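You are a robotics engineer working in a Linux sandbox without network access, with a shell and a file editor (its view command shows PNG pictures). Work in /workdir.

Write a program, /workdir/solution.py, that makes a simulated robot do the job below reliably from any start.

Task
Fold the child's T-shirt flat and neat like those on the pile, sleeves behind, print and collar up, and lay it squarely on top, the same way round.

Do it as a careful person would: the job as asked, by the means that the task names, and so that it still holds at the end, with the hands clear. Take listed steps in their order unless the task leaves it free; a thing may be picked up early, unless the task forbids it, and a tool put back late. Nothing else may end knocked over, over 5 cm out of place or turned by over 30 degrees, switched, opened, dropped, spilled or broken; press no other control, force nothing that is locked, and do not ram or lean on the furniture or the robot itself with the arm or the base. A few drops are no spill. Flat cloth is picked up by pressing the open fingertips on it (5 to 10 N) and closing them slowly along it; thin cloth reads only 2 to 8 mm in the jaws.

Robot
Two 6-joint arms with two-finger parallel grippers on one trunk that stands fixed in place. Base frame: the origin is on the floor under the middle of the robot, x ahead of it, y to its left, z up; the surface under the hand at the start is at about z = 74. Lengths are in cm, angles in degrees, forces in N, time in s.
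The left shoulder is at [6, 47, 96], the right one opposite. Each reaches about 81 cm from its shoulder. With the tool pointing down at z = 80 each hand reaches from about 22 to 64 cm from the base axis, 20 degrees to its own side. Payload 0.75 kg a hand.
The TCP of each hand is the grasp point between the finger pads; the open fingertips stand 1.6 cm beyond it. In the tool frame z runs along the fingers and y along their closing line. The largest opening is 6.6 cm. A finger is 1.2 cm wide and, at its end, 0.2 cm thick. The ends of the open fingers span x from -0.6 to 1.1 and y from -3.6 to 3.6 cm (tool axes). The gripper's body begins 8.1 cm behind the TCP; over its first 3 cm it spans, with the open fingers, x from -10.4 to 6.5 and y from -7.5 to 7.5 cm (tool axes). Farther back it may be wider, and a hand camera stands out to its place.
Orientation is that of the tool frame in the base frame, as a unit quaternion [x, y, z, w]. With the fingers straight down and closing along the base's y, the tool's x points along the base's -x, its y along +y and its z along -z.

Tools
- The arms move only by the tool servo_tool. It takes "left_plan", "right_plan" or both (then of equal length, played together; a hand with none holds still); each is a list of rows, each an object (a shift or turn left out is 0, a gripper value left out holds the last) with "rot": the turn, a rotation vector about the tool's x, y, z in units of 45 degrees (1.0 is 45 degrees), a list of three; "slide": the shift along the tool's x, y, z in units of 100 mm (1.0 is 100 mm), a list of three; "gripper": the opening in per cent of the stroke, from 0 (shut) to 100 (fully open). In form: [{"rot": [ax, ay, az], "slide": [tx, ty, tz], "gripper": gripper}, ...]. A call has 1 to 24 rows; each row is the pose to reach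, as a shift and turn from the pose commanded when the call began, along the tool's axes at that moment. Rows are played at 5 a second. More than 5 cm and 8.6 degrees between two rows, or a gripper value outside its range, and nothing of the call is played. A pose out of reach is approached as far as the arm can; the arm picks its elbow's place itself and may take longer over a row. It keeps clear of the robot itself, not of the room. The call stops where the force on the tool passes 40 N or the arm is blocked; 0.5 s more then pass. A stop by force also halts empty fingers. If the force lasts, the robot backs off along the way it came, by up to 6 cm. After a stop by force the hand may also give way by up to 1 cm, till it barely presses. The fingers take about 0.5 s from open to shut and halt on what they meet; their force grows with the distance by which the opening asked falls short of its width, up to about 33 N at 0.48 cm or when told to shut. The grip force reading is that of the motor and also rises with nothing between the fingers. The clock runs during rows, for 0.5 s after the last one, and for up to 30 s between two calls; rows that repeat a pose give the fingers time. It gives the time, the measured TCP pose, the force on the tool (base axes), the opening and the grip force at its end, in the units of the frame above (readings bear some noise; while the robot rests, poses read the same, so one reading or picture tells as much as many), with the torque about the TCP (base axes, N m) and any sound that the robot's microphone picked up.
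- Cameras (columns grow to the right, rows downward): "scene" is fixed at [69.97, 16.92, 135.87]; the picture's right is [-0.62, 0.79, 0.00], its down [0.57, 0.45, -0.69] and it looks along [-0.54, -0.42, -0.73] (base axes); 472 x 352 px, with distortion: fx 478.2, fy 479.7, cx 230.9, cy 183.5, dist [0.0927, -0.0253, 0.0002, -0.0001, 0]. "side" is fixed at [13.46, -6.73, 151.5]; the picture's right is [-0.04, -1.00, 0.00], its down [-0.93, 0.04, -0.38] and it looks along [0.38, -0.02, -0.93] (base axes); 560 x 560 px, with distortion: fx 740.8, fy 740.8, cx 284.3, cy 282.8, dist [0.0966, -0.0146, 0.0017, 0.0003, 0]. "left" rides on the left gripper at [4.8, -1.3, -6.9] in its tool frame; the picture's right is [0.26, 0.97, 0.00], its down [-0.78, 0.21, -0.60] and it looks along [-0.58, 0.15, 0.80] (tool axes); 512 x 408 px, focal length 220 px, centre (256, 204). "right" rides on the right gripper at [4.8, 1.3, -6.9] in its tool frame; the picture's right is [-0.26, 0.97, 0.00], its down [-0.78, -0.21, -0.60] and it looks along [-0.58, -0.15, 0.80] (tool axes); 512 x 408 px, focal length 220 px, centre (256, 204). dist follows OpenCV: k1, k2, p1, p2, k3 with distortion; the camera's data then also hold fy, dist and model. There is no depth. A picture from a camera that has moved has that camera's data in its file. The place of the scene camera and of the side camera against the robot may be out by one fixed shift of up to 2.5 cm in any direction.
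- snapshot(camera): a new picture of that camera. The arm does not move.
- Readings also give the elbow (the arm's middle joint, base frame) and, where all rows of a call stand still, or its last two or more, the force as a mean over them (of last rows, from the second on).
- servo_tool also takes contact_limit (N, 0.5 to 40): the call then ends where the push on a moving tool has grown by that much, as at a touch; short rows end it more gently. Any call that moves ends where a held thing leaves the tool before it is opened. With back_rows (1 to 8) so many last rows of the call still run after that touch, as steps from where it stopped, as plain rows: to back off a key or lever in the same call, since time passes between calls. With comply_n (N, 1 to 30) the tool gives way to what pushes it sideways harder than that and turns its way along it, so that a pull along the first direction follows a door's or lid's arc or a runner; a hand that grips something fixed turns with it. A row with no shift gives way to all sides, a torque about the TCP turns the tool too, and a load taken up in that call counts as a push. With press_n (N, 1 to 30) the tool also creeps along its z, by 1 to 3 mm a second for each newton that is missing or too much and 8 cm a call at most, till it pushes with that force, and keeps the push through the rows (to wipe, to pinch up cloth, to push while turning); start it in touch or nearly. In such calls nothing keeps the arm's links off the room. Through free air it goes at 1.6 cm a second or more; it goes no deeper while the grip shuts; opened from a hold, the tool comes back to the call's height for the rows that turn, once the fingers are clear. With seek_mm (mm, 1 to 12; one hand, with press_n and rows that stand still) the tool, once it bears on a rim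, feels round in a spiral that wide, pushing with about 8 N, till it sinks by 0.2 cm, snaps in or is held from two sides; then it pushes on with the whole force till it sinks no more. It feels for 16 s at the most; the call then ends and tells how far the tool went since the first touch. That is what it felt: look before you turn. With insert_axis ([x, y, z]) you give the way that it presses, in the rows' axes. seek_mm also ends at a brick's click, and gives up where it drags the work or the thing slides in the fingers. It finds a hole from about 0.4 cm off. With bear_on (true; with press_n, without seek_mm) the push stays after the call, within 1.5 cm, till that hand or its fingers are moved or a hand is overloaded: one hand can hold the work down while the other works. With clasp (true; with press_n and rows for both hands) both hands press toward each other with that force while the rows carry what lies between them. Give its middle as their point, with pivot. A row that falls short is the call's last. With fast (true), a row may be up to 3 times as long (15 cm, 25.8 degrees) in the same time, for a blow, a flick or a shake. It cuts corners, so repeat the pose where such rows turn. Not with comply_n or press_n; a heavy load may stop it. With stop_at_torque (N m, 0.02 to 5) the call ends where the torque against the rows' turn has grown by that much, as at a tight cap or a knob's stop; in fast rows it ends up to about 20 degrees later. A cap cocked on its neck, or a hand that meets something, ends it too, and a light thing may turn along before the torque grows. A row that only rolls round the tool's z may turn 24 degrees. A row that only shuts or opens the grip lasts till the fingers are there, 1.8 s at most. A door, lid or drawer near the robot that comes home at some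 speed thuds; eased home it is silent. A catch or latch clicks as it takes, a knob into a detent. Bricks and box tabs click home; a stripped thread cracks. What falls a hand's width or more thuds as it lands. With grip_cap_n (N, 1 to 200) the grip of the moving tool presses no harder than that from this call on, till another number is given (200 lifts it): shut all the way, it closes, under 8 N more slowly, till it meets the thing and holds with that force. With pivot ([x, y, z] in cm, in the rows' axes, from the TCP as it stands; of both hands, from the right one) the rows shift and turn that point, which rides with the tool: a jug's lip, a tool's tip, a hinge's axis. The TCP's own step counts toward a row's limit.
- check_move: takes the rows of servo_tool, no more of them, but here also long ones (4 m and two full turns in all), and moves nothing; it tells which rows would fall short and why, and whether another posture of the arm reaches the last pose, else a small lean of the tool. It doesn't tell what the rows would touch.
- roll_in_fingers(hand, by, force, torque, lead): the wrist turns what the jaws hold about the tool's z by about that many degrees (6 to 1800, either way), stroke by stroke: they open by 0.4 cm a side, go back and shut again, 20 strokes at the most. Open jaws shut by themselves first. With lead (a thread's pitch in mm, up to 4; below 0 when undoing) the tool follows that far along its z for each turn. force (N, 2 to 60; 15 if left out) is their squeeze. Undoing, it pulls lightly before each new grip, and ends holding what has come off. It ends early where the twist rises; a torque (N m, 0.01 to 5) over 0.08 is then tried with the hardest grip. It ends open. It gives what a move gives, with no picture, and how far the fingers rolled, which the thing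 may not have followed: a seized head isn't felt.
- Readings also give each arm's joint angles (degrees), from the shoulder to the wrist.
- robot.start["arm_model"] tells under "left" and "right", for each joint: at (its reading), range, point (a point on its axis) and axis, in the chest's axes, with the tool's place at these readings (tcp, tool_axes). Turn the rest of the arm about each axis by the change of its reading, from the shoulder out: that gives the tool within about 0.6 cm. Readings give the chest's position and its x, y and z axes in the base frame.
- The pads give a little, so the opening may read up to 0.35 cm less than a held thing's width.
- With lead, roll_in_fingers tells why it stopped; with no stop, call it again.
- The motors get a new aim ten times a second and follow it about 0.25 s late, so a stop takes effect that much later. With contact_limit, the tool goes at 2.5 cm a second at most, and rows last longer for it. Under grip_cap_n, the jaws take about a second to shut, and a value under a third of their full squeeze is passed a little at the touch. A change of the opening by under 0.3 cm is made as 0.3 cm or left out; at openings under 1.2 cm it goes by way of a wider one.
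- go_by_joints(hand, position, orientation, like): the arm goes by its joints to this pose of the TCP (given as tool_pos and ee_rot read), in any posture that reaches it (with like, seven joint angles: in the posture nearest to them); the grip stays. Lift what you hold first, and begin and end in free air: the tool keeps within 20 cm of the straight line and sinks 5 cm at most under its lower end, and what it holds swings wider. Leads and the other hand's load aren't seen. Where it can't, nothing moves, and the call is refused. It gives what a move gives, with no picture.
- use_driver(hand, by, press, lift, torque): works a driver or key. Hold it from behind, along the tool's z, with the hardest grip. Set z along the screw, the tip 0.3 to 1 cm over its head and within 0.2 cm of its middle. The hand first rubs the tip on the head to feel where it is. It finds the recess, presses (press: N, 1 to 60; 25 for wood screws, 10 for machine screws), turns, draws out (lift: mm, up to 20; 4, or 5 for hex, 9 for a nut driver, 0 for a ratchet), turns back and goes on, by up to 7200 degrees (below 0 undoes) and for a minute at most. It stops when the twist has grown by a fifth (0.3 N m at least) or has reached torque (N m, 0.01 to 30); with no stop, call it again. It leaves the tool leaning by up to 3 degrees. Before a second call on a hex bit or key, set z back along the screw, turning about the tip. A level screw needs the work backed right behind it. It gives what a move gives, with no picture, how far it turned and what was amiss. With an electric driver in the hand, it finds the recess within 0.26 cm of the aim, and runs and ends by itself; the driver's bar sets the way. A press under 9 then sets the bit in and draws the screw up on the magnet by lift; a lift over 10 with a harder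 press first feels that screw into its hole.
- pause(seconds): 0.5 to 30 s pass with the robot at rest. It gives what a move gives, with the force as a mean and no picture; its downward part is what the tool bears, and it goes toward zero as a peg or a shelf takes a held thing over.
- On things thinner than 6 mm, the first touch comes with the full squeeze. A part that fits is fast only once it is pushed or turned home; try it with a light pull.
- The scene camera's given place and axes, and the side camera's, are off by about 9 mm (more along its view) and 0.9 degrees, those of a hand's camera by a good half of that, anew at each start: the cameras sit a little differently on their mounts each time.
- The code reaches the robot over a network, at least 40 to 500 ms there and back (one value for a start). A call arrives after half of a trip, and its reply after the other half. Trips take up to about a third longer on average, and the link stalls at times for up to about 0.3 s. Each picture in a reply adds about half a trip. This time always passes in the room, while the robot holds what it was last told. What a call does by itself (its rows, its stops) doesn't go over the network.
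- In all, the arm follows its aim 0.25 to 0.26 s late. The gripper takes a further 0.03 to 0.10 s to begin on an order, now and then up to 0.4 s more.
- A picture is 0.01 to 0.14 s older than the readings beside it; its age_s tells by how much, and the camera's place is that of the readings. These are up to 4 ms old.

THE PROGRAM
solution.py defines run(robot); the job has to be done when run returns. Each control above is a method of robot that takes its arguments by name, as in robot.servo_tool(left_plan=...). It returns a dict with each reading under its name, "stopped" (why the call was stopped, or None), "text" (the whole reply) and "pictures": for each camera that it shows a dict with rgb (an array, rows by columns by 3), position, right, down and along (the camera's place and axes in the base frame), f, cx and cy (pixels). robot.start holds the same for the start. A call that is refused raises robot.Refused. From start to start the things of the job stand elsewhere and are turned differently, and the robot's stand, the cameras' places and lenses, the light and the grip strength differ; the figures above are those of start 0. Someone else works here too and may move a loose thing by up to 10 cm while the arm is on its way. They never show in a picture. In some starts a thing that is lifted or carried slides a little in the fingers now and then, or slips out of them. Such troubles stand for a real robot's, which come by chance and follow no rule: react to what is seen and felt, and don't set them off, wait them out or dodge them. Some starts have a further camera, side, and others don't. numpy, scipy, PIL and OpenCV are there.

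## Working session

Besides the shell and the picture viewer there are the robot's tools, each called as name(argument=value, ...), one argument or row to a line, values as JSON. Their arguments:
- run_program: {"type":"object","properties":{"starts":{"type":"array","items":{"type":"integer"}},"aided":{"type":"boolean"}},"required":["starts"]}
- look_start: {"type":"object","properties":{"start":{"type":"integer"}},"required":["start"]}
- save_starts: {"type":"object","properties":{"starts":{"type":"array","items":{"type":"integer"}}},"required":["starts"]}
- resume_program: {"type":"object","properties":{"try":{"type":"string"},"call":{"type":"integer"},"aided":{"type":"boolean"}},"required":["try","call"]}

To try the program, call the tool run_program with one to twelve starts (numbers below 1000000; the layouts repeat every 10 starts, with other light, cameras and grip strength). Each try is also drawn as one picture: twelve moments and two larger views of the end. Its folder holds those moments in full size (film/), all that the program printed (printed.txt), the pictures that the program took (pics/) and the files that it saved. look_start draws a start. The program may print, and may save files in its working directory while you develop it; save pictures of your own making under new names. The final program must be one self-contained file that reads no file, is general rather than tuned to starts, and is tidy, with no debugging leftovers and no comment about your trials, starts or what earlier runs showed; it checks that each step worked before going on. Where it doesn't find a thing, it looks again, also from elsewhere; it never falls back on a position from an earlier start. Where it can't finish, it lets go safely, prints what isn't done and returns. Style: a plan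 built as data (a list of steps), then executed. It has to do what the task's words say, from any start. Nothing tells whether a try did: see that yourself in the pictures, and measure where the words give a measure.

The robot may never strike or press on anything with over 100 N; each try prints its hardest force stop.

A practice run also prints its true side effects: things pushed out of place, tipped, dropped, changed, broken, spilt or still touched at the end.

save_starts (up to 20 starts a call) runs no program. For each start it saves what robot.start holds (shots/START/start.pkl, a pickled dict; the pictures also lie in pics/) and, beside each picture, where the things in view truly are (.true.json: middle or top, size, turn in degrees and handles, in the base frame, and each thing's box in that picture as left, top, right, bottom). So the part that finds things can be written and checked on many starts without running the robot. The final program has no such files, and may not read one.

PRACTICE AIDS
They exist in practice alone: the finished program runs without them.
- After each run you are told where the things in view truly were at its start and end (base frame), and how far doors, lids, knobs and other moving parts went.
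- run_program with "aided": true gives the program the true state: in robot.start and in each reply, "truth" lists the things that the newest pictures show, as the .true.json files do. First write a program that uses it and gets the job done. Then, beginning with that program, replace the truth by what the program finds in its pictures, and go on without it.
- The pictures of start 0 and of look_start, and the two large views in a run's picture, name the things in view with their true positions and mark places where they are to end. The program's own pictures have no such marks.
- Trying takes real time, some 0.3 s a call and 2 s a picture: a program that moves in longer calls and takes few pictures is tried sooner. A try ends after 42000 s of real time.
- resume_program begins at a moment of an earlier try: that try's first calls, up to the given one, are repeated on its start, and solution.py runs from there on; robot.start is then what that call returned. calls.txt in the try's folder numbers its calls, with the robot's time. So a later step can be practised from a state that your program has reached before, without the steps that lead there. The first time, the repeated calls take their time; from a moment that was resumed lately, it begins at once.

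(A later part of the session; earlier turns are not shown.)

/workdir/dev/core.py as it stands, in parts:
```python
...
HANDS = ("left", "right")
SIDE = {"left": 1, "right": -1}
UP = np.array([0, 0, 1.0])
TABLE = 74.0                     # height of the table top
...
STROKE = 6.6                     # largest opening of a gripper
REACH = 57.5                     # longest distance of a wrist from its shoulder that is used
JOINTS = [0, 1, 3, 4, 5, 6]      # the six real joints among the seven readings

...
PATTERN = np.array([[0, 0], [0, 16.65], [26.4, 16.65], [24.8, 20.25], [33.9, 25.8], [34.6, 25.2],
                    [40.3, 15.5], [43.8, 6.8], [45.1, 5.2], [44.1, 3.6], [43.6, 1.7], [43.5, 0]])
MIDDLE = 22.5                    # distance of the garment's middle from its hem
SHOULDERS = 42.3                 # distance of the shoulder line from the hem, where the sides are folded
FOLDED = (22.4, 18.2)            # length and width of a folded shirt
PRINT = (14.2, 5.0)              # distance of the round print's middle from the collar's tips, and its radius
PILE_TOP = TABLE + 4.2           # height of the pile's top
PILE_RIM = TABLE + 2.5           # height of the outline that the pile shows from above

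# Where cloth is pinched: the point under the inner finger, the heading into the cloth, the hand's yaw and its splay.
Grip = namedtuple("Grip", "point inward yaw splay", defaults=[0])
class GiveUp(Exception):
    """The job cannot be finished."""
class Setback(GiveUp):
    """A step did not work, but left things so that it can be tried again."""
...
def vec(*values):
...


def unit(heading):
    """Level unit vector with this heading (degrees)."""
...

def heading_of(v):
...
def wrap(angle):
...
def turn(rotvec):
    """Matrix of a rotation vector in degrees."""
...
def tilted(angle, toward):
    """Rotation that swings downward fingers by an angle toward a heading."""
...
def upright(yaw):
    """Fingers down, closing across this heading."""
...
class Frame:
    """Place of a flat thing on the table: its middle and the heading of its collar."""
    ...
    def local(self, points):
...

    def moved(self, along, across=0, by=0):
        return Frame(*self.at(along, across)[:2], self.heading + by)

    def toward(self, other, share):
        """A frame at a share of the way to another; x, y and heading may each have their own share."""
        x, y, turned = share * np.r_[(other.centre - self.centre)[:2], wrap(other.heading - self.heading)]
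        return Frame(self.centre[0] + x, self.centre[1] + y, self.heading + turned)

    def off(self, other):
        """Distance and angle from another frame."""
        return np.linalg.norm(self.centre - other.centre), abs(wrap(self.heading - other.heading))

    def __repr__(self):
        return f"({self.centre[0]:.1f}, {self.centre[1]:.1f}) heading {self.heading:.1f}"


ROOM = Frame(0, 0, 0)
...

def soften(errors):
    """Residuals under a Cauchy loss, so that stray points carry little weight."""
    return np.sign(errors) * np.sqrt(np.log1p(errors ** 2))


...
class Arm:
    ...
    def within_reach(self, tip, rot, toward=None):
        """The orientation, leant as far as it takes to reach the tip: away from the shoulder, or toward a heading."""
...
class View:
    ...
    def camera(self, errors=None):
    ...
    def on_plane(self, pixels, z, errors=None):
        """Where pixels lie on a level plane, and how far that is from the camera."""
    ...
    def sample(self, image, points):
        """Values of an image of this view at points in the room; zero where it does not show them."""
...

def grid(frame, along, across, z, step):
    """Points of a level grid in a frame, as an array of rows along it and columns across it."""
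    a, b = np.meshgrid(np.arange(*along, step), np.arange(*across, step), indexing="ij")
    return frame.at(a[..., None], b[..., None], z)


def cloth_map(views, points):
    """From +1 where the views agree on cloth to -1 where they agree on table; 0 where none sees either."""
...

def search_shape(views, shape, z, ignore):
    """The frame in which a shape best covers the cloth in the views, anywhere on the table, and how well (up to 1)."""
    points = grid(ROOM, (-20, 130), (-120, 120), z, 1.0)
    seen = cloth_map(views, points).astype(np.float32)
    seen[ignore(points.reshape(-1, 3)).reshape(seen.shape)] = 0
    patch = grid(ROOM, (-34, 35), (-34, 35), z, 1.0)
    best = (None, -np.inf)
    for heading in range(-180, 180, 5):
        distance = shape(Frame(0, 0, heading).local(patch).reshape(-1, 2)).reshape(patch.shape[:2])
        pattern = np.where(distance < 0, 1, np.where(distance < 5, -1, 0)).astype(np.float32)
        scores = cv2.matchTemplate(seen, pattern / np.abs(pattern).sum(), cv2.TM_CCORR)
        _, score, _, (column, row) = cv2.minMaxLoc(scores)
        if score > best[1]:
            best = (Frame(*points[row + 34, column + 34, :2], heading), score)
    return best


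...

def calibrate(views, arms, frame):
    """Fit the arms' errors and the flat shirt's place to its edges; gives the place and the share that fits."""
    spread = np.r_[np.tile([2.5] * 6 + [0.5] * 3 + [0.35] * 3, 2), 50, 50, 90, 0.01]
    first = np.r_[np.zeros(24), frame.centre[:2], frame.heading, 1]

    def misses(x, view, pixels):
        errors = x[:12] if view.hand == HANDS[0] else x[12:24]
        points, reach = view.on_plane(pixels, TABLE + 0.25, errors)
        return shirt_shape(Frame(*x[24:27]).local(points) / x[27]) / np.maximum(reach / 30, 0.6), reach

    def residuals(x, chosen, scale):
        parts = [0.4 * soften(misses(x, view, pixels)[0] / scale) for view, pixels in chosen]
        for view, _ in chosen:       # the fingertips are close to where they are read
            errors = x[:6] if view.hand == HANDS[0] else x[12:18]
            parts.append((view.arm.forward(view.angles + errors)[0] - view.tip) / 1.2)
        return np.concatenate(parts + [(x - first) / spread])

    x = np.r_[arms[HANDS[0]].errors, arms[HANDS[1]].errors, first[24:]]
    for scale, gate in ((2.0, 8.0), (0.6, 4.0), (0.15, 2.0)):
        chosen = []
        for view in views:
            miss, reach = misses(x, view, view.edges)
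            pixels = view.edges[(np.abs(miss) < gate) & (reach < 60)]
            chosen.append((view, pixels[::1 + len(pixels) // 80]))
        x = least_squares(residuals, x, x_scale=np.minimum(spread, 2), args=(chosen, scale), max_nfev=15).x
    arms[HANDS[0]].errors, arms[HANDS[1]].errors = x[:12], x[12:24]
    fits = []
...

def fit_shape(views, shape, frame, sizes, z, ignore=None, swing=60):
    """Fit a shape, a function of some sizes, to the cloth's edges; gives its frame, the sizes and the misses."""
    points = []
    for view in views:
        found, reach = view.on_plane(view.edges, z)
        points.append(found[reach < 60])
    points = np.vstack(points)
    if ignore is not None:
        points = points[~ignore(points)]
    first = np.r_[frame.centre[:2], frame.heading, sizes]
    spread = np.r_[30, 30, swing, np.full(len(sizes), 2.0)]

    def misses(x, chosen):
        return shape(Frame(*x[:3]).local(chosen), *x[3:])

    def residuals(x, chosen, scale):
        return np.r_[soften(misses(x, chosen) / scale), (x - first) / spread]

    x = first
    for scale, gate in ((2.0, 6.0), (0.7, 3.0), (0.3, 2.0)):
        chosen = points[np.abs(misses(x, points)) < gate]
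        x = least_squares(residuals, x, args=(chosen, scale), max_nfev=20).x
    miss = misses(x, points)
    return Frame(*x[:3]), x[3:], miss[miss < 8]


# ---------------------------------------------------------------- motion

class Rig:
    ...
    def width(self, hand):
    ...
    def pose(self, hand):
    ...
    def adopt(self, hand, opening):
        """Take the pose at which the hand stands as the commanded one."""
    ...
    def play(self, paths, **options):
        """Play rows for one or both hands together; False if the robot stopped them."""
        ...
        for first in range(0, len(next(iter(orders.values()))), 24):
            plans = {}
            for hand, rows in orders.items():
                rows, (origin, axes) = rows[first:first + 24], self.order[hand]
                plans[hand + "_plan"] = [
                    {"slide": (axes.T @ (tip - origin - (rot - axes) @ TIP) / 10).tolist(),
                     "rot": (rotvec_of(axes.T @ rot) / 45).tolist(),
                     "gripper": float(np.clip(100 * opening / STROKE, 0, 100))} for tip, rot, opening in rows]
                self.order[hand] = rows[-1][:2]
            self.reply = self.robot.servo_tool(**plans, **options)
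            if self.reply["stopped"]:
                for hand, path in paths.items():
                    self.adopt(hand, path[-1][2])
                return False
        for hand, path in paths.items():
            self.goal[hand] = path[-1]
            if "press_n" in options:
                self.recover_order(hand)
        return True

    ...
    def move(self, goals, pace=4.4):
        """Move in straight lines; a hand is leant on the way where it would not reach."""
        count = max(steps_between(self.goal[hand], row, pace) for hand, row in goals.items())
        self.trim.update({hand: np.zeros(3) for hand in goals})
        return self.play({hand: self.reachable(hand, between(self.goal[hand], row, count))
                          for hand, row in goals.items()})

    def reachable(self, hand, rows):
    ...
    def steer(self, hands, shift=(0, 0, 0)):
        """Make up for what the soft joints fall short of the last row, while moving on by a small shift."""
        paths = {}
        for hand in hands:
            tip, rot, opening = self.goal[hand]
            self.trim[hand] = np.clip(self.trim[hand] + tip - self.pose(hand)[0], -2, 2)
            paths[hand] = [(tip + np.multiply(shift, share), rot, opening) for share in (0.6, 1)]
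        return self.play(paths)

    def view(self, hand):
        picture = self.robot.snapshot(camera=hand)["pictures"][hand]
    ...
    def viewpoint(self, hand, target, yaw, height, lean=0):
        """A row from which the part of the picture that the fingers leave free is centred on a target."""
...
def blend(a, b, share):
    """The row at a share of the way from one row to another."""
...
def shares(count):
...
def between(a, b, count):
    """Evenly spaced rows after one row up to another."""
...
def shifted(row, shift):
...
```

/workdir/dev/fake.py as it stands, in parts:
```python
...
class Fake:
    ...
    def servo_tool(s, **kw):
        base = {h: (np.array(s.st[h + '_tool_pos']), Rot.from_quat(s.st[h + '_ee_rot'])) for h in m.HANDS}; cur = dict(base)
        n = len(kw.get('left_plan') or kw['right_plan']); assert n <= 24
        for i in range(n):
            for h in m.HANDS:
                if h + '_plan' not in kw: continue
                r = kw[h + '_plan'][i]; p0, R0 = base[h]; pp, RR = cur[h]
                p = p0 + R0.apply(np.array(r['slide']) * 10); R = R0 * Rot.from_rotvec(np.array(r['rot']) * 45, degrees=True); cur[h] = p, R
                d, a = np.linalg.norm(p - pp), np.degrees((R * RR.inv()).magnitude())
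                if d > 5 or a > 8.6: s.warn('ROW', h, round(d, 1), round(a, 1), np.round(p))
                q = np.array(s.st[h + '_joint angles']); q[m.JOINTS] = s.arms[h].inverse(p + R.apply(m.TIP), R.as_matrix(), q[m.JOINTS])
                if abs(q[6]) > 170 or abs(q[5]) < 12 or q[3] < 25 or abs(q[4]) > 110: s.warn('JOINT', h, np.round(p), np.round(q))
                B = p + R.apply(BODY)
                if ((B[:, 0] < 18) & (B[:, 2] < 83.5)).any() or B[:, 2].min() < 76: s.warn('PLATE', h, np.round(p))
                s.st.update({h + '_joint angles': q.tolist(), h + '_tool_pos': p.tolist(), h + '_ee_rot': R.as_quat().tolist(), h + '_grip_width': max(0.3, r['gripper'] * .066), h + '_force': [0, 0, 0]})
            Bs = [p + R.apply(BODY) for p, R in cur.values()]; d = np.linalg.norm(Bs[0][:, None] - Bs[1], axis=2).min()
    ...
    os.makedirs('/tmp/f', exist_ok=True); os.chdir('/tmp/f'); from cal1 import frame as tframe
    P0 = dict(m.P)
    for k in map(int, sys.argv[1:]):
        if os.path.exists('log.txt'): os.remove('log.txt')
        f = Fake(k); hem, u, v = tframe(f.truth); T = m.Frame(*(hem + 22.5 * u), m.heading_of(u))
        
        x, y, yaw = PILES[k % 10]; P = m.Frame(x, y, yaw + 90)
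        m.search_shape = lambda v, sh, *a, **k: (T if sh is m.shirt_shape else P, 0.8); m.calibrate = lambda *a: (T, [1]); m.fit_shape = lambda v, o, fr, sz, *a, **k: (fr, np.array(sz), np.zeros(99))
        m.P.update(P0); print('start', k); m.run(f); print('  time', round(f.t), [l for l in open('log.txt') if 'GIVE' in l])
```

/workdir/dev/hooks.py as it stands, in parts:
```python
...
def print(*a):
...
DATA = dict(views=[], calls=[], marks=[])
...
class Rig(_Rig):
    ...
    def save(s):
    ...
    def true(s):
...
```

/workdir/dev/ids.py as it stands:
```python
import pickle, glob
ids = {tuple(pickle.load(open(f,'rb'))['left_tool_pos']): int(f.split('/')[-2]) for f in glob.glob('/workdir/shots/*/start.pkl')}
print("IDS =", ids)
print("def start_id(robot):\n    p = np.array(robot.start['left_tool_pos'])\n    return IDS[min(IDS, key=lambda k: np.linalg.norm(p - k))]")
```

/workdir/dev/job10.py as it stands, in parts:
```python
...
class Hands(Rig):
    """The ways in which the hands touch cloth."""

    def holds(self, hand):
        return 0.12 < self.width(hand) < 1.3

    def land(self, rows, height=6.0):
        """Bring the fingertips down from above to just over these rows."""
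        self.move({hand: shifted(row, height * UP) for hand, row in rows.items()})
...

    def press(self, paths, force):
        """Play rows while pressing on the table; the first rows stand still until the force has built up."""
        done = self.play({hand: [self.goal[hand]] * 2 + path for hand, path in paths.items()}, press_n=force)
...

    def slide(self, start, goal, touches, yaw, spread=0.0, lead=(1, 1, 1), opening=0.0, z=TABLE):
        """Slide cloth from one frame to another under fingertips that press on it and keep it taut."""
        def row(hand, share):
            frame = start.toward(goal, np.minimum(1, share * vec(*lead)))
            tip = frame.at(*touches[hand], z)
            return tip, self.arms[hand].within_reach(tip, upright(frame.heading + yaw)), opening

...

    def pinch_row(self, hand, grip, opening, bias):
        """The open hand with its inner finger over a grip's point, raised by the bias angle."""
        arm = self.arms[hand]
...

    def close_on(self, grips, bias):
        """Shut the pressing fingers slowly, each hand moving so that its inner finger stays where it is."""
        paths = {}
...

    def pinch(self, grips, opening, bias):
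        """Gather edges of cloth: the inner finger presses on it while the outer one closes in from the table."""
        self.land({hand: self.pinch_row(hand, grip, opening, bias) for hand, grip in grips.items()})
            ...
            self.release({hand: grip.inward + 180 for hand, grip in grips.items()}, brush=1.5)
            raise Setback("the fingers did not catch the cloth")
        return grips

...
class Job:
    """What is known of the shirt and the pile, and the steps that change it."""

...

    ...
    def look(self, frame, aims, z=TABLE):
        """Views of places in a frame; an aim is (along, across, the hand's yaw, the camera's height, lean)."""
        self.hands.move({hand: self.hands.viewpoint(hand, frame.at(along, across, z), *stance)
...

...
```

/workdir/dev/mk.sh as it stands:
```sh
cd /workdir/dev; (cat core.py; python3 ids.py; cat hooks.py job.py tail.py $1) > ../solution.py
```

```bash
cd /workdir/dev; python3 - <<'E'
s = open('core.py').read()
def sub(a, b):
    global s
    assert s.count(a) == 1, (s.count(a), a)
    s = s.replace(a, b)
s = '''"""Fold the T-shirt that lies print down on the table and lay it on the pile.

The shirt is slid to where both hands reach, its sides are folded in, its collar half is folded down over the
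hem, and the packet is slid beside the pile and towed onto it. Everything is measured with the hand cameras.
Lengths are in cm and angles in degrees.
"""
''' + s
sub('''def soften(errors):''', '''class Piece(namedtuple("Piece", "frame shape sizes top")):
    """Cloth as it lies: its frame, its shape, the sizes that the shape takes and the height of its outline."""

    def outline(self, points):
        return self.shape(points, *self.sizes)

    def covers(self, points):
        return self.outline(self.frame.local(points)) < 2.5

    def at(self, frame):
        return self._replace(frame=frame)


def nowhere(points):
    return np.zeros(len(points), bool)


def soften(errors):''')
sub(s[s.index('def search_shape('):s.index('def calibrate(')], '''def search(views, piece, ignore):
    """The piece placed where it best covers the cloth in the views, anywhere on the table, and how well (up to 1)."""
    points = grid(ROOM, (-20, 130), (-120, 120), piece.top)
    seen = cloth_map(views, points).astype(np.float32)
    seen[ignore(points.reshape(-1, 3)).reshape(seen.shape)] = 0
    patch = grid(ROOM, (-34, 35), (-34, 35), piece.top)
    best = (piece, -np.inf)
    for heading in range(-180, 180, 5):
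        distance = piece.outline(Frame(0, 0, heading).local(patch).reshape(-1, 2)).reshape(patch.shape[:2])
        pattern = np.where(distance < 0, 1, np.where(distance < 5, -1, 0)).astype(np.float32)
        scores = cv2.matchTemplate(seen, pattern / np.abs(pattern).sum(), cv2.TM_CCORR)
        _, score, _, (column, row) = cv2.minMaxLoc(scores)
        if score > best[1]:
            best = (piece.at(Frame(*points[row + 34, column + 34, :2], heading)), score)
    return best


def compare(views, piece, ignore):
    """The areas of bare table within a piece and of stray cloth around it, and the share of it seen as cloth."""
    points = grid(piece.frame, (-34, 35), (-34, 35), piece.top)
    listed = points.reshape(-1, 3)
    distance = piece.outline(piece.frame.local(listed)).reshape(points.shape[:2])
    around = (distance < 10) & ~ignore(listed).reshape(distance.shape)
    bare, stray, seen = np.zeros((3, *distance.shape), bool)
    for view in views:
        place = view.camera()[0]
        slant = np.linalg.norm(points[..., :2] - place[:2], axis=2) / (place[2] - piece.top)
        cloth, table = ((view.sample(mask, points) > 0.5) & (slant < 1.3) for mask in (view.cloth, view.table))
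        margin = 1.2 + 1.5 * slant
        bare |= table & (distance < -margin)
        stray |= cloth & (distance > margin) & around
        seen |= cloth
    return (bare & ~seen).sum(), stray.sum(), seen[distance < 0].mean()


''')
sub('def grid(frame, along, across, z, step):', 'def grid(frame, along, across, z, step=1.0):')
sub(s[s.index('def fit_shape('):s.index('# ---------------------------------------------------------------- motion')], '''def fit(views, piece, ignore, swing=60):
    """The piece with its frame and sizes fitted to the cloth's edges; swing tells how freely it may turn."""
    points = []
    for view in views:
        found, reach = view.on_plane(view.edges, piece.top)
        points.append(found[(reach < 60) & ~ignore(found)])
    points = np.vstack(points)
    first = np.r_[piece.frame.centre[:2], piece.frame.heading, piece.sizes]
    spread = np.r_[30, 30, swing, np.full(len(piece.sizes), 2.0)]

    def misses(x, chosen):
        return piece.shape(Frame(*x[:3]).local(chosen), *x[3:])

    def residuals(x, chosen, scale):
        return np.r_[soften(misses(x, chosen) / scale), (x - first) / spread]

    x = first
    for scale, gate in ((2.0, 6.0), (0.7, 3.0), (0.3, 2.0)):
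        chosen = points[np.abs(misses(x, points)) < gate]
        x = least_squares(residuals, x, args=(chosen, scale), max_nfev=20).x
    return piece._replace(frame=Frame(*x[:3]), sizes=tuple(x[3:]))


''')
sub('''    """Fit the arms' errors and the flat shirt's place to its edges; gives the place and the share that fits."""''',
    '''    """Fit the arms' errors and the flat shirt's place to its edges; gives the place and each view's share that fits."""''')
sub("    x = np.r_[arms[HANDS[0]].errors, arms[HANDS[1]].errors, first[24:]]\n", "    x = first\n")
sub('''    def off(self, other):
        """Distance and angle from another frame."""
        return np.linalg.norm(self.centre - other.centre), abs(wrap(self.heading - other.heading))

    def __repr__(self):
        return f"({self.centre[0]:.1f}, {self.centre[1]:.1f}) heading {self.heading:.1f}"
''', '''    def off(self, other):
        """Distance and angle from another frame."""
        return np.linalg.norm(self.centre - other.centre), abs(wrap(self.heading - other.heading))

    def near(self, other, distance, angle):
        return all(np.less_equal(self.off(other), (distance, angle)))
''')
sub('''                self.order[hand] = rows[-1][:2]
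            self.reply = self.robot.servo_tool(**plans, **options)
''', '''            self.reply = self.robot.servo_tool(**plans, **options)
            self.order.update({hand: rows[first:first + 24][-1][:2] for hand, rows in orders.items()})
''')
sub('''        return self.play({hand: self.reachable(hand, between(self.goal[hand], row, count))
                          for hand, row in goals.items()})
''', '''        paths = {hand: self.reachable(hand, between(self.goal[hand], row, count)) for hand, row in goals.items()}
        if not self.play(paths):
            raise Setback("an arm was stopped on its way")
''')
sub("        return self.play(paths)\n\n    def view", "        self.play(paths)\n\n    def view")
open('core.py','w').write(s)
E
cat > job.py <<'E'


# ---------------------------------------------------------------- handling cloth

class Hands(Rig):
    """The ways in which the hands touch cloth."""

    def __init__(self, robot, watch):
        super().__init__(robot)
        self.watch = watch       # is shown a last look before each touch
        self.grips = {}          # where the cloth was last pinched
        self.trail = {}          # the rows along which it was last carried

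    def holds(self, hand):
        return 0.14 < self.width(hand) < 1.3

    def land(self, rows):
        """Bring the fingertips down from above to just over these rows."""
        self.move({hand: shifted(row, 7 * UP) for hand, row in rows.items()})
        self.watch([self.view(hand) for hand in rows])
        self.move({hand: shifted(row, 2 * UP) for hand, row in rows.items()}, pace=2.6)
        self.steer(rows, -1.7 * UP)

    def press(self, paths, force):
        """Play rows while pressing on the table; the first rows stand still until the force has built up."""
        done = self.play({hand: [self.goal[hand]] * 2 + path for hand, path in paths.items()}, press_n=force)
        self.trim.update({hand: np.zeros(3) for hand in paths})
        return done

    def slide(self, start, goal, touches, yaw, spread=0.0, lead=(1, 1, 1), opening=0.0, z=TABLE):
        """Slide cloth from one frame to another under fingertips that press on it and keep it taut.

        The hands draw apart by spread; lead tells how much x, y and heading run ahead of the whole move.
        """
        def row(hand, share):
            frame = start.toward(goal, np.minimum(1, share * vec(*lead)))
            tip = frame.at(*touches[hand], z)
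            return tip, self.arms[hand].within_reach(tip, upright(frame.heading + yaw)), opening

        distance, angle = start.off(goal)
        count = int(np.clip(distance / 2 + angle / 5, 4, 19))
        self.land({hand: row(hand, 0) for hand in touches})
        paths = {hand: [] for hand in touches}
        for share in np.linspace(0, 1, count + 1):
            rows = {hand: row(hand, share) for hand in touches}
            middle = np.mean([tip for tip, _, _ in rows.values()], axis=0)
            for hand, now in rows.items():
                apart = unit(heading_of(now[0] - middle)) * spread * (1 + share) / 2
                paths[hand].append(shifted(now, apart + 0.3 * UP))
        self.press(paths, 4)
        self.play({hand: self.reachable(hand, [shifted(self.goal[hand], vec(0, SIDE[hand] * out, up))
                                               for out, up in ((0, 2), (0, 4.5), (3, 7), (7, 9))])
                   for hand in touches})

    def pinch_row(self, hand, grip, opening, bias):
        """The open hand with its inner finger over a grip's point, raised by the bias angle."""
        arm = self.arms[hand]
        tip = grip.point - opening / 2 * (np.cos(np.radians(bias)) * unit(grip.inward) - np.sin(np.radians(bias)) * UP)
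        away = grip.inward + 90 * np.sign(unit(grip.inward + 90) @ (tip - arm.shoulder))
        for angle in np.arange(bias, bias - 12, -0.5):
            rot = tilted(grip.splay, away) @ tilted(angle, grip.inward) @ upright(grip.yaw)
            rot = arm.within_reach(tip, rot, away)
            if rot[2, 2] < -0.8:
                break
        return tip, rot, opening

    def close_on(self, grips, bias):
        """Shut the pressing fingers slowly, each hand moving so that its inner finger stays where it is."""
        paths = {}
        for hand, grip in grips.items():
            tip, rot, opening = self.goal[hand]
            way = np.cos(np.radians(bias)) * unit(grip.inward) - 0.6 * np.sin(np.radians(bias)) * UP
            paths[hand] = [(tip + way * ((opening - gap) / 2 + JOINT_LAG), rot, gap)
                           for gap in (*np.linspace(opening, min(opening, 1.4), 8), 0, 0, 0)]
        return self.press(paths, 6)

    def pinch(self, grips, opening, bias):
        """Gather edges of cloth: the inner finger presses on it while the outer one closes in from the table."""
        self.grips = grips
        self.land({hand: self.pinch_row(hand, grip, opening, bias) for hand, grip in grips.items()})
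        for _ in range(3):
            if self.close_on(grips, bias):
                break
            for hand in grips:
                self.adopt(hand, 0 if self.holds(hand) else self.width(hand))
        if not all(map(self.holds, grips)):
            self.undo_pinch(grips)
            raise Setback("the fingers did not catch the cloth")

    def release(self, strokes, opening=3.0):
        """Open one finger and stroke the gathered edge flat with it, then rise. A stroke is (heading, length, rise)."""
        paths = {}
        for hand, (way, length, rise) in strokes.items():
            tip, rot, _ = self.goal[hand]
            opened = tip + unit(way) * opening / 2
            rows = [(tip + (opened - tip) * share, rot, opening * share) for share in (0.5, 1, 1)]
            rows += [(opened + (unit(way) * length + UP * rise) * share, rot, opening) for share in shares(3)]
            rows += [shifted(rows[-1], UP * height) for height in (1.75, 3.85, 7)]
            paths[hand] = self.reachable(hand, rows)
        if paths:
            self.play(paths)

    def undo_pinch(self, hands):
        self.release({hand: (self.grips[hand].inward + 180, 1.5, 0.4) for hand in hands})

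    def carry(self, paths, undoable=1.0):
        """Carry pinched cloth along rows. If it slips within this share of the way, what is still held is put back."""
        paths = {hand: [self.goal[hand], *self.reachable(hand, path)] for hand, path in paths.items()}
        reached, count = 0, min(map(len, paths.values())) - 1
        for _ in range(4):
            through = self.play({hand: path[reached + 1:] for hand, path in paths.items()})
            reached = count if through else self.nearest_row(paths)
            self.trail = {hand: path[:reached + 1] for hand, path in paths.items()}
            if reached < undoable * (count + 1) and not all(map(self.holds, paths)):
                self.put_back()
                raise Setback("the cloth slipped from the fingers")
            if reached == count:
                return
        raise GiveUp("the arms are held up while carrying the cloth")

    def nearest_row(self, paths):
        return int(np.argmin(sum(np.linalg.norm([tip - self.pose(hand)[0] for tip, _, _ in path], axis=1)
                                 for hand, path in paths.items())))

    def put_back(self):
        """Go back along the last carry and let go; an empty hand keeps above the cloth."""
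        held = list(filter(self.holds, self.trail))
        self.play({hand: self.reachable(hand, [shifted(row, UP * (0 if hand in held else 6)) for row in rows[::-1]])
                   for hand, rows in self.trail.items()})
        self.undo_pinch(held)

    def rest(self, hands):
        self.move({hand: (vec(36, SIDE[hand] * 30, 102), upright(0), STROKE) for hand in hands})

    def withdraw(self):
        """Set down what is still held and take both hands up and away."""
        held = {hand: self.goal[hand] for hand in self.grips if self.holds(hand)}
        if held:
            self.move({hand: shifted(row, min(0, PILE_TOP + 2 - row[0][2]) * UP) for hand, row in held.items()}, pace=2)
            self.undo_pinch(held)
        self.move({hand: shifted(row, max(0, PILE_TOP + 8 - row[0][2]) * UP) for hand, row in self.goal.items()})
        self.rest(HANDS)


# ---------------------------------------------------------------- the job

# A look has an aim for each hand: (along, across, the hand's yaw, the camera's height, the least lean).
OVERVIEWS = [{"left": (42, 16, 0, 38), "right": (42, -26, 0, 38)},
             {"left": (48, 8, 80, 38), "right": (46, -42, -80, 38)},
             {"left": (36, 30, -40, 38), "right": (50, -12, 40, 36)}]
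CALIBRATION_LOOKS = [{"left": (10, 18, -40, 22), "right": (-14, -14, -80, 22)},
                     {"left": (12, 14, 50, 28), "right": (8, -18, 10, 20)},
                     {"left": (-14, 15, 90, 20), "right": (8, -16, 85, 28)}]


class Job:
    """What is known of the shirt and the pile, and the steps that change it."""

    def __init__(self, robot):
        self.hands = Hands(robot, self.watch)
        self.shirt = Piece(None, shirt_shape, (), TABLE + 0.3)
        self.pile = Piece(None, printed_shape, (), PILE_RIM)
        self.aims = {"left": (0, 14, 0, 34), "right": (0, -14, 0, 34)}       # the look that last showed the shirt

    def look(self, frame, aims, z=TABLE):
        self.hands.move({hand: self.hands.viewpoint(hand, frame.at(along, across, z), *stance)
                         for hand, (along, across, *stance) in aims.items()})
        return [self.hands.view(hand) for hand in aims]

    def away_from_pile(self, points):
        """Where the pile cannot be, even if it has been moved."""
        if self.pile.frame is None:
            return nowhere(points)
        return np.linalg.norm(self.pile.frame.local(points), axis=1) > 25

    def look_around(self, shirt):
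        """Search the table for the pile and for the shirt in some form; gives the views, or None if one is missing."""
        views = []
        for aims in OVERVIEWS:
            views += self.look(ROOM, aims)
            pile, pile_score = search(views, self.pile, self.away_from_pile)
            found, shirt_score = search(views, shirt, pile.covers)
            if min(pile_score, shirt_score) > LEAST_SCORE:
                self.shirt, self.pile = found, pile
                return views
        return None

    def measure(self, guess):
        """Look at the shirt closely; True if it lies about as guessed."""
        views = self.look(guess.frame, self.aims)
        shirt = fit(views, guess, self.pile.covers)
        bare, stray, seen = compare(views, shirt, self.pile.covers)
        if bare + stray > MOST_MISFIT or seen < 0.5:
            return False
        self.shirt = shirt
        return True

    def locate(self, aims, expected, *others):
        """Find the shirt, searching the table if need be; False if it has not the expected form but one of the others."""
        self.aims = aims
        if self.measure(expected):
            return True
        for form in (expected, *others):
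            if self.look_around(form) and self.measure(self.shirt):
                return form is expected
        raise GiveUp("the shirt is out of shape or out of sight")

    def find_again(self):
        if self.shirt.frame is not None:
            self.locate(self.aims, self.shirt)

    def watch(self, views):
        """Hold off a touch if the shirt is no longer where it was seen."""
        bare, stray, _ = compare(views, self.shirt, self.pile.covers)
        if bare + stray > MOST_CHANGE:
            raise Setback("the shirt has moved")

    def survey(self):
        """Find both things, and calibrate the arms and their cameras on the outline of the spread shirt."""
        hands = self.hands
        for _ in range(3):
            first = [hands.view(hand) for hand in HANDS]
            views = self.look_around(self.shirt)
            if views is None:
                raise GiveUp("the spread shirt or the pile is not to be seen")
            views = first + views + [view for aims in CALIBRATION_LOOKS for view in self.look(self.shirt.frame, aims)]
            frame, fits = calibrate(views, hands.arms, self.shirt.frame)
            hands.goal.update({hand: (*hands.pose(hand), STROKE) for hand in HANDS})
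            if len(fits) >= 6 and min(fits) > 0.5:
                self.shirt = self.shirt.at(frame)
                self.pile, _ = search(views, self.pile, self.away_from_pile)
                return
        raise GiveUp("the views of the shirt do not agree")

    def shift(self, goal, aims, tolerance=(3.5, 8), **how):
        """Slide the shirt until it lies near a goal."""
        for _ in range(3):
            if self.shirt.frame.near(goal, *tolerance):
                return
            self.hands.slide(self.shirt.frame, goal, **how)
            self.locate(aims, self.shirt.at(goal))
        if not self.shirt.frame.near(goal, *np.multiply(2, tolerance)):
            raise GiveUp("the shirt does not slide along with the fingers")

    def check_fold(self, aims, folded):
        if not self.locate(aims, folded, self.shirt):
            raise Setback("the fold did not stay")

    def fold_side(self, side, crease, lay, aims):
        """Fold a side over by its cuff and its hem corner.

        The crease is given by its distances from the middle line at hem and shoulder; lay gives each hand's
        height as it lets go, and the length and rise of its stroke.
        """
        frame, hands = self.shirt.frame, self.hands
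        hem, shoulder = frame.at(-MIDDLE, side * crease[0]), frame.at(SHOULDERS - MIDDLE, side * crease[1])
        along = unit(heading_of(shoulder - hem))
        inward, twists = frame.heading - side * 90, {"left": side * 15, "right": 0}
        edges = {"left": frame.at(CUFF[0] - MIDDLE, side * CUFF[1]), "right": frame.at(2 - MIDDLE, side * PATTERN[1, 1])}
        hands.pinch({hand: Grip(edges[hand] + 3.2 * unit(inward + twist), inward + twist, frame.heading + twist)
                     for hand, twist in twists.items()}, opening=5.4, bias=2)
        paths = {}
        for hand, grip in hands.grips.items():
            foot = hem + along * ((grip.point - hem) @ along)
            last = (2 * foot - grip.point + lay[hand][0] * UP, upright(frame.heading - twists[hand]), 0)
            rise = 0.85 * np.linalg.norm(foot - grip.point)
            paths[hand] = [shifted(blend(hands.goal[hand], last, (1 - np.cos(angle)) / 2), rise * np.sin(angle) * UP)
                           for angle in np.pi * shares(16)]
        hands.carry(paths, undoable=0.5)
        hands.steer(HANDS)
        hands.release({hand: (inward - twists[hand], *lay[hand][1:]) for hand in HANDS})
        if self.shirt.sizes:
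            other_hem, other_shoulder = self.shirt.sizes
            folded = Piece(frame, strip_shape, ((other_hem + crease[0]) / 2, other_shoulder, crease[1]), TABLE + 0.5)
        else:
            folded = self.shirt._replace(sizes=crease)
        self.check_fold(aims, folded)

    def fold_in_half(self, aims, roundness=0.3, left_grip=5.5, via_height=19.5, depth=3.9, short=3.4, high=24.0, lay_lean=12):
        """Lift the strip by its shoulders, which draws the hem near, and lay them down on the hem."""
        hands, strip = self.hands, self.shirt
        _, left, right = strip.sizes
        bar = strip.frame.moved(SHOULDERS - MIDDLE - depth, (left - right) / 2).reversed()
        across = {"left": left_grip, "right": -max((left + right) / 2 - 1.8, 7.2)}
        splay = {"left": 12, "right": 28}
        hands.pinch({hand: Grip(bar.at(0, across[hand]), bar.heading - SIDE[hand] * 10, bar.heading + SIDE[hand] * 80,
                                splay[hand]) for hand in HANDS}, opening=6.0, bias=3)

        def row(hand, frame, height, laid=0.0):
            rot = tilted(lay_lean * laid, frame.heading + 180) @ upright(frame.heading + SIDE[hand] * 88)
            rot = tilted(splay[hand] + laid * (splay["right"] - splay[hand]), frame.heading - SIDE[hand] * 90) @ rot
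            return frame.at(0, across[hand] + SIDE[hand] * 0.3, TABLE + height), rot, 0

        top = bar.moved(NEAREST - bar.centre[0])
        hands.carry({hand: [row(hand, bar.toward(top, share ** 2), high * share) for share in shares(11)]
                     for hand in HANDS}, undoable=0.3)

        lying = 47.3 - high
        guess = Piece(top.moved(lying - MIDDLE).reversed(), strip.outline, (), strip.top)
        found = fit([hands.view(hand) for hand in HANDS], guess,
                    lambda points: (top.local(points)[:, 0] < lying - 10) | self.pile.covers(points), swing=1)
        hem = (found if found.frame.near(guess.frame, 4, 10) else guess).frame.moved(-MIDDLE).reversed()

        via, end = hem.moved(-20), hem.moved(-short)
        paths = {}
        for hand in HANDS:
            paths[hand] = [row(hand, top.toward(via, share), high + (via_height - high) * share) for share in shares(3)]
            for share in shares(11):
                forth = (1 - roundness) * share + roundness * np.sin(share * np.pi / 2)
                up = (1 - roundness) * (1 - share) + roundness * np.cos(share * np.pi / 2)
                paths[hand].append(row(hand, via.toward(end, forth), 2.4 + (via_height - 2.4) * up, share))
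        hands.carry(paths, undoable=0)
        hands.steer(HANDS)
        hands.release({hand: (end.heading, 3.0, 0.4) for hand in HANDS})
        self.check_fold(aims, Piece(hem.moved(3.0 - FOLDED[0] / 2), printed_shape, FOLDED, TABLE + 1.2))

    def measure_pile(self):
        self.hands.rest(["left"])
        for yaw in (90, 0, -60):
            views = self.look(self.pile.frame, {"right": (0, 0, yaw, 33)}, self.pile.top)
            guess, score = search(views, self.pile, lambda points: self.away_from_pile(points) | self.shirt.covers(points))
            if score > LEAST_SCORE:
                self.pile = fit(views, guess, self.shirt.covers)
                bare, stray, seen = compare(views, self.pile, self.shirt.covers)
                if bare + stray < MOST_CHANGE and seen > 0.85:
                    return
        raise GiveUp("the pile is not to be seen")

    def dock(self, gap=25, touch=(-1, 0), yaw=0):
        goal = self.pile.frame.moved(0, gap)
        self.shift(goal, {"right": (0, 0, goal.heading + 90, 34)}, (3, 8), touches={"right": touch}, yaw=yaw, opening=6.0, z=TABLE + 1)

    def tow(self, lift=15, depth=4.0, along=0.0, bias=12, brush=1.5, beyond=1.0):
        """Pinch the side of the packet that faces the pile, raise it and draw the packet over the pile."""
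        hands, shirt, pile = self.hands, self.shirt.frame, self.pile.frame
        hitch = depth - np.clip(self.shirt.sizes[1], 16.5, 21) / 2
        grip = Grip(shirt.at(along, hitch), shirt.heading + 90, shirt.heading)
        hands.pinch({"right": grip}, opening=6.4, bias=bias)
        raised = (grip.point - 1.5 * unit(grip.inward) + lift * UP, upright(shirt.heading), 0)
        hands.carry({"right": between(hands.goal["right"], raised, 6)})
        bare, _, _ = compare([hands.view("right")], self.pile, nowhere)
        if bare > MOST_CHANGE:
            hands.put_back()
            raise Setback("the pile has moved")
        above = (pile.at(along + 0.4, hitch - beyond, raised[0][2]), upright(pile.heading), 0)
        drop = raised[0][2] - PILE_TOP - 2.5
        hands.carry({"right": [shifted(blend(raised, above, share), -drop * share ** 4 * UP) for share in shares(16)]})
        hands.steer(["right"], -1.5 * UP)
        hands.release({"right": (pile.heading - 90, brush, 0.8)}, opening=4.5)

    def inspect(self):
        """Compare the laid shirt with the pile under it."""
        pile = self.pile.frame
        views = self.look(pile, {"right": (0, 0, pile.heading + 90, 33)}, PILE_TOP)
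        shirt = fit(views, Piece(pile, printed_shape, FOLDED, PILE_TOP + 1.2), nowhere)
        bare, stray, seen = compare(views, shirt, nowhere)
        edges = np.abs(pile.local(shirt.frame.centre)) + np.abs(np.subtract(shirt.sizes, FOLDED)) / 2
        if edges.max() > 2.5 or shirt.frame.off(pile)[1] > 10 or bare + stray > MOST_CHANGE or seen < 0.5:
            raise GiveUp("the shirt does not lie neatly and squarely on the pile")


# After a setback the shirt is found again, and the work resumes that many steps back.
Step = namedtuple("Step", "name action back arguments", defaults=[0, {}])

PLAN = [
    Step("find the shirt and the pile", Job.survey),
    Step("turn the shirt sideways", Job.shift, 0, dict(
        goal=Frame(49, 11, 75), touches={"left": (14, 14), "right": (-16, -13.5)}, yaw=-15, spread=1.0,
        lead=(2.5, 1.5, 1), aims={"left": (12, 12, 0, 34), "right": (-14, 7, 0, 34)})),
    Step("fold the near side in", Job.fold_side, 1, dict(
        side=1, crease=(10.1, 11.6), lay={"left": (1.5, 3.0, 0.4), "right": (1.5, 3.0, 0.4)},
        aims={"left": (12, 4, 0, 34), "right": (-14, 4, 0, 34)})),
    Step("draw the shirt nearer", Job.shift, 0, dict(
        goal=Frame(31.5, 13, 90), touches={"left": (13.5, 5.5), "right": (-18.5, 5.5)}, yaw=-90, spread=0.5,
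        aims={"left": (12, 0, 0, 34), "right": (-14, 0, 0, 34)})),
    Step("fold the far side in", Job.fold_side, 1, dict(
        side=-1, crease=(10.0, 10.4), lay={"left": (2.0, 3.0, 0.4), "right": (1.5, 2.0, 1.0)},
        aims={"left": (12, 2, 0, 34), "right": (-14, 2, 0, 34)})),
    Step("turn the collar toward the robot", Job.shift, 0, dict(
        goal=Frame(47.5, -1, 180), touches={"left": (18.5, 0), "right": (-7, 0)}, yaw=-110, spread=0.7,
        aims={"left": (3, -5, 90, 34, 15), "right": (3, 5, -90, 34, 25)})),
    Step("fold the shirt in half", Job.fold_in_half, 1, dict(
        aims={"left": (0, 5, 80, 34, 15), "right": (0, -5, -80, 34, 25)})),
    Step("measure the pile", Job.measure_pile),
    Step("slide the shirt beside the pile", Job.dock, 1),
    Step("lay the shirt on the pile", Job.tow, 2),
    Step("make sure that it lies squarely", Job.inspect),
]


def execute(job, refused):
    """Work through the plan; gives the steps that are not done."""
    position, setbacks = 0, 0
    try:
        while position < len(PLAN):
            step = PLAN[position]
            try:
                step.action(job, **step.arguments)
                position += 1
            except Setback as setback:
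                setbacks += 1
                if setbacks > MOST_SETBACKS:
                    raise
                print(f"Trying again to {step.name}: {setback}.")
                job.find_again()
                position -= step.back
    except (GiveUp, refused) as reason:
        print(f"Giving up: {reason}.")
    return PLAN[position:]


def run(robot):
    job = Job(robot)
    left = execute(job, robot.Refused)
    try:
        job.hands.withdraw()
    except (GiveUp, robot.Refused) as reason:
        print(f"The hands could not be taken clear: {reason}.")
    print("Not done: " + "; ".join(step.name for step in left) + "." if left else "The shirt lies folded on the pile.")
E
python3 - <<'E'
s = open('/workdir/dev/core.py').read()
def sub(a, b):
    global s
    assert s.count(a) == 1, (s.count(a), a)
    s = s.replace(a, b)
sub('''    def toward(self, other, share):''', '''    def reversed(self):
        return Frame(*self.centre[:2], wrap(self.heading + 180))

    def toward(self, other, share):''')
sub('''    def moved(self, along, across=0, by=0):
        return Frame(*self.at(along, across)[:2], self.heading + by)''', '''    def moved(self, along, across=0):
        return Frame(*self.at(along, across)[:2], self.heading)''')
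sub('''JOINTS = [0,''', '''NEAREST = 25.0                   # least x at which the hands work
JOINT_LAG = 0.5                  # how far a pressing hand trails its command
JOINTS = [0,''')
sub('''FOLDED = (22.4''', '''CUFF = (32.0, 24.65)             # the point of a cuff by which it is taken
FOLDED = (22.4''')
sub('''# Where cloth is pinched''', '''LEAST_SCORE = 0.45               # how well a shape must cover the cloth to count as found
MOST_MISFIT = 60                 # area by which the shirt may differ from the form that a step should give it
MOST_CHANGE = 25                 # area by which a thing may differ from how it was last seen
MOST_SETBACKS = 8

# Where cloth is pinched''')
open('/workdir/dev/core.py','w').write(s)
E
```

```text
(no output)
```

```bash
cd /workdir/dev; cat > tail.py <<'E'


# ---- dev instrumentation
Frame.__repr__ = lambda s: f"({s.centre[0]:.1f}, {s.centre[1]:.1f}) h {s.heading:.1f}"
def wrap_method(cls, name, before=None, after=None):
    f = getattr(cls, name)
    def g(s, *a, **k):
        if before: before(s, *a, **k)
        r = f(s, *a, **k)
        if after: after(s, r, *a, **k)
        return r
    setattr(cls, name, g)
def wrap_function(name, after):
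    f = globals()[name]
    def g(*a, **k):
        r = f(*a, **k); after(r, *a, **k); return r
    globals()[name] = g
J = {'step': ''}
def sub(rig, what): rig.tag = J['step'] + ' ' + what
def _fit(r, views, piece, *a, **k):
    print("FIT", J['rig'].tag, "guess", piece.frame, "->", r.frame, np.array(r.sizes), J['rig'].true())
    DATA['marks'].append(dict(n=J['rig'].robot.n, tag=J['rig'].tag, frame=(*r.frame.centre[:2], r.frame.heading), sizes=r.sizes))
wrap_function('fit', _fit)
wrap_function('search', lambda r, *a, **k: print("SEARCH", r[0].frame, round(r[1], 2)))
wrap_function('compare', lambda r, *a, **k: print("COMPARE", J['rig'].tag, r[0], r[1], round(r[2], 2)))
wrap_function('calibrate', lambda r, v, arms, f: print("CAL", r[0], np.array(r[1]), arms["left"].errors, arms["right"].errors, J['rig'].true()))
def _pressed(s, r, paths, force):
    if force >= 6:
        print("PINCH", s.tag, r, {h: s.width(h) for h in paths}); t = s.tag; s.tag += 'ed'
        for h in paths: s.view(h)
        s.tag = t
wrap_method(Hands, 'press', after=_pressed)
wrap_method(Hands, 'pinch', before=lambda s, *a, **k: sub(s, 'pinch'))
wrap_method(Hands, 'slide', before=lambda s, *a, **k: sub(s, 'slide'))
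wrap_method(Hands, 'carry', before=lambda s, *a, **k: sub(s, 'carry'))
def _release(s, ways, *a, **k):
    sub(s, 'release')
    for h in ways: s.view(h)
    print("RELEASE", s.tag, s.true())
wrap_method(Hands, 'release', before=_release)
wrap_method(Job, 'look', before=lambda s, *a, **k: sub(s.hands, 'look'))
wrap_method(Job, '__init__', after=lambda s, *a: J.update(job=s, rig=s.hands))
def piles(rig): return [(t['centre'], t['yaw'] + 90) for t in rig.robot.truth if 'yaw' in t]
def laid(job, tag, stances):
    rig = job.hands; J['step'] = tag
    for yaw, ht, lean in stances: job.look(job.pile.frame, {"right": (0, 0, job.pile.frame.heading + yaw, ht, lean)}, 79)
    print("LAID", tag, job.pile.frame, piles(rig), rig.true()); rig.save()
PILES = {0: (41.8, -45.9), 1: (45.2, -32.6), 2: (43.3, -32.3), 3: (41.5, -40.5), 4: (48.2, -34.6), 5: (51.1, -56.3), 6: (38.8, -52.4), 7: (43.7, -50.4), 8: (42.3, -28.5), 9: (39.6, -35.3)}
def layout(job):
    c = job.pile.frame.centre[:2]; p = piles(job.hands)
    if p: c = max(p, key=lambda t: t[0][2])[0][:2]
    return min(PILES, key=lambda k: np.linalg.norm(np.subtract(PILES[k], c)))
TAGS = "survey turned near dragged far strip half pile dock tow final".split()
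def _step(tag, action):
    def g(job, **arguments):
        J['step'] = job.hands.tag = tag
        if tag != 'survey':
            if 'layout' not in J: J['layout'] = layout(job); print("LAYOUT", J['layout'], VAR.get(J['layout']))
            arguments = dict(arguments, **VAR.get(J['layout'], {}).get(tag, {}))
        try: action(job, **arguments)
        finally:
            if tag == 'final': extra(job)
            job.hands.save()
    return g
PLAN = [s._replace(action=_step(t, s.action)) for t, s in zip(TAGS, PLAN)]
E
cat > v11.py <<'E'
MOST_CHANGE = 80
def V(r, lg, yaw, **tow): return dict(half=dict(roundness=r, left_grip=lg), dock=dict(yaw=yaw), tow=tow)
VAR = {0: V(0.0, 5.5, 0), 1: V(0.35, 7.2, 0), 2: V(0.0, 7.2, 90, brush=3), 3: V(0.15, 5.5, 0, depth=3.5), 4: V(0.35, 5.5, 90, brush=3), 5: V(0.15, 7.2, 0, lift=16),
       6: V(0.0, 5.5, 90, depth=3.5, brush=2.5), 7: V(0.6, 5.5, 0, lift=14), 8: V(0.15, 7.2, 90, brush=0.5), 9: V(0.6, 7.2, 0, along=-0.8)}
def extra(job):
    laid(job, 'laid', ((0, 35, 0),))
E
echo 'cd /workdir/dev; cat core.py hooks.py job.py tail.py $1 > ../solution.py' > mk.sh
python3 - <<'E'
s=open('fake.py').read()
a=s.index("    P0 = dict(m.P)")
s=s[:a]+'''    for k in map(int, sys.argv[1:]):
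        if os.path.exists('log.txt'): os.remove('log.txt')
        f = Fake(k); hem, u, v = tframe(f.truth); T = m.Frame(*(hem + 22.5 * u), m.heading_of(u))
        x, y, yaw = PILES[k % 10]; P = m.Frame(x, y, yaw + 90); m.J.pop('layout', 0)
        m.search = lambda v, p, *a, **k: (p.at(T if p.shape is m.shirt_shape else P), 0.8); m.calibrate = lambda *a: (T, [1] * 9); m.fit = lambda v, p, *a, **k: p
        m.compare = lambda *a: (0, 0, 1)
        print('start', k); m.run(f); print('  time', round(f.t), [l for l in open('log.txt') if l.startswith(('Giv', 'Try', 'The', 'Not'))])
'''
s=s.replace("max(0.3, r['gripper'] * .066)", "max(0.3 if 'pinch' in m.J['rig'].tag or 'carry' in m.J['rig'].tag else 0, r['gripper'] * .066)")
open('fake.py','w').write(s)
E
sh mk.sh v11.py; python3 fake.py 0 1 2 3 4 5 6 7 8 9
```

```text
start 0
  time 159 ['The shirt lies folded on the pile.\n']
start 1
  time 159 ['The shirt lies folded on the pile.\n']
start 2
  time 155 ['The shirt lies folded on the pile.\n']
start 3
  time 158 ['The shirt lies folded on the pile.\n']
start 4
  time 156 ['The shirt lies folded on the pile.\n']
start 5
  time 161 ['The shirt lies folded on the pile.\n']
start 6
  time 159 ['The shirt lies folded on the pile.\n']
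start 7
  time 160 ['The shirt lies folded on the pile.\n']
start 8
  time 155 ['The shirt lies folded on the pile.\n']
start 9
  time 158 ['The shirt lies folded on the pile.\n']
```

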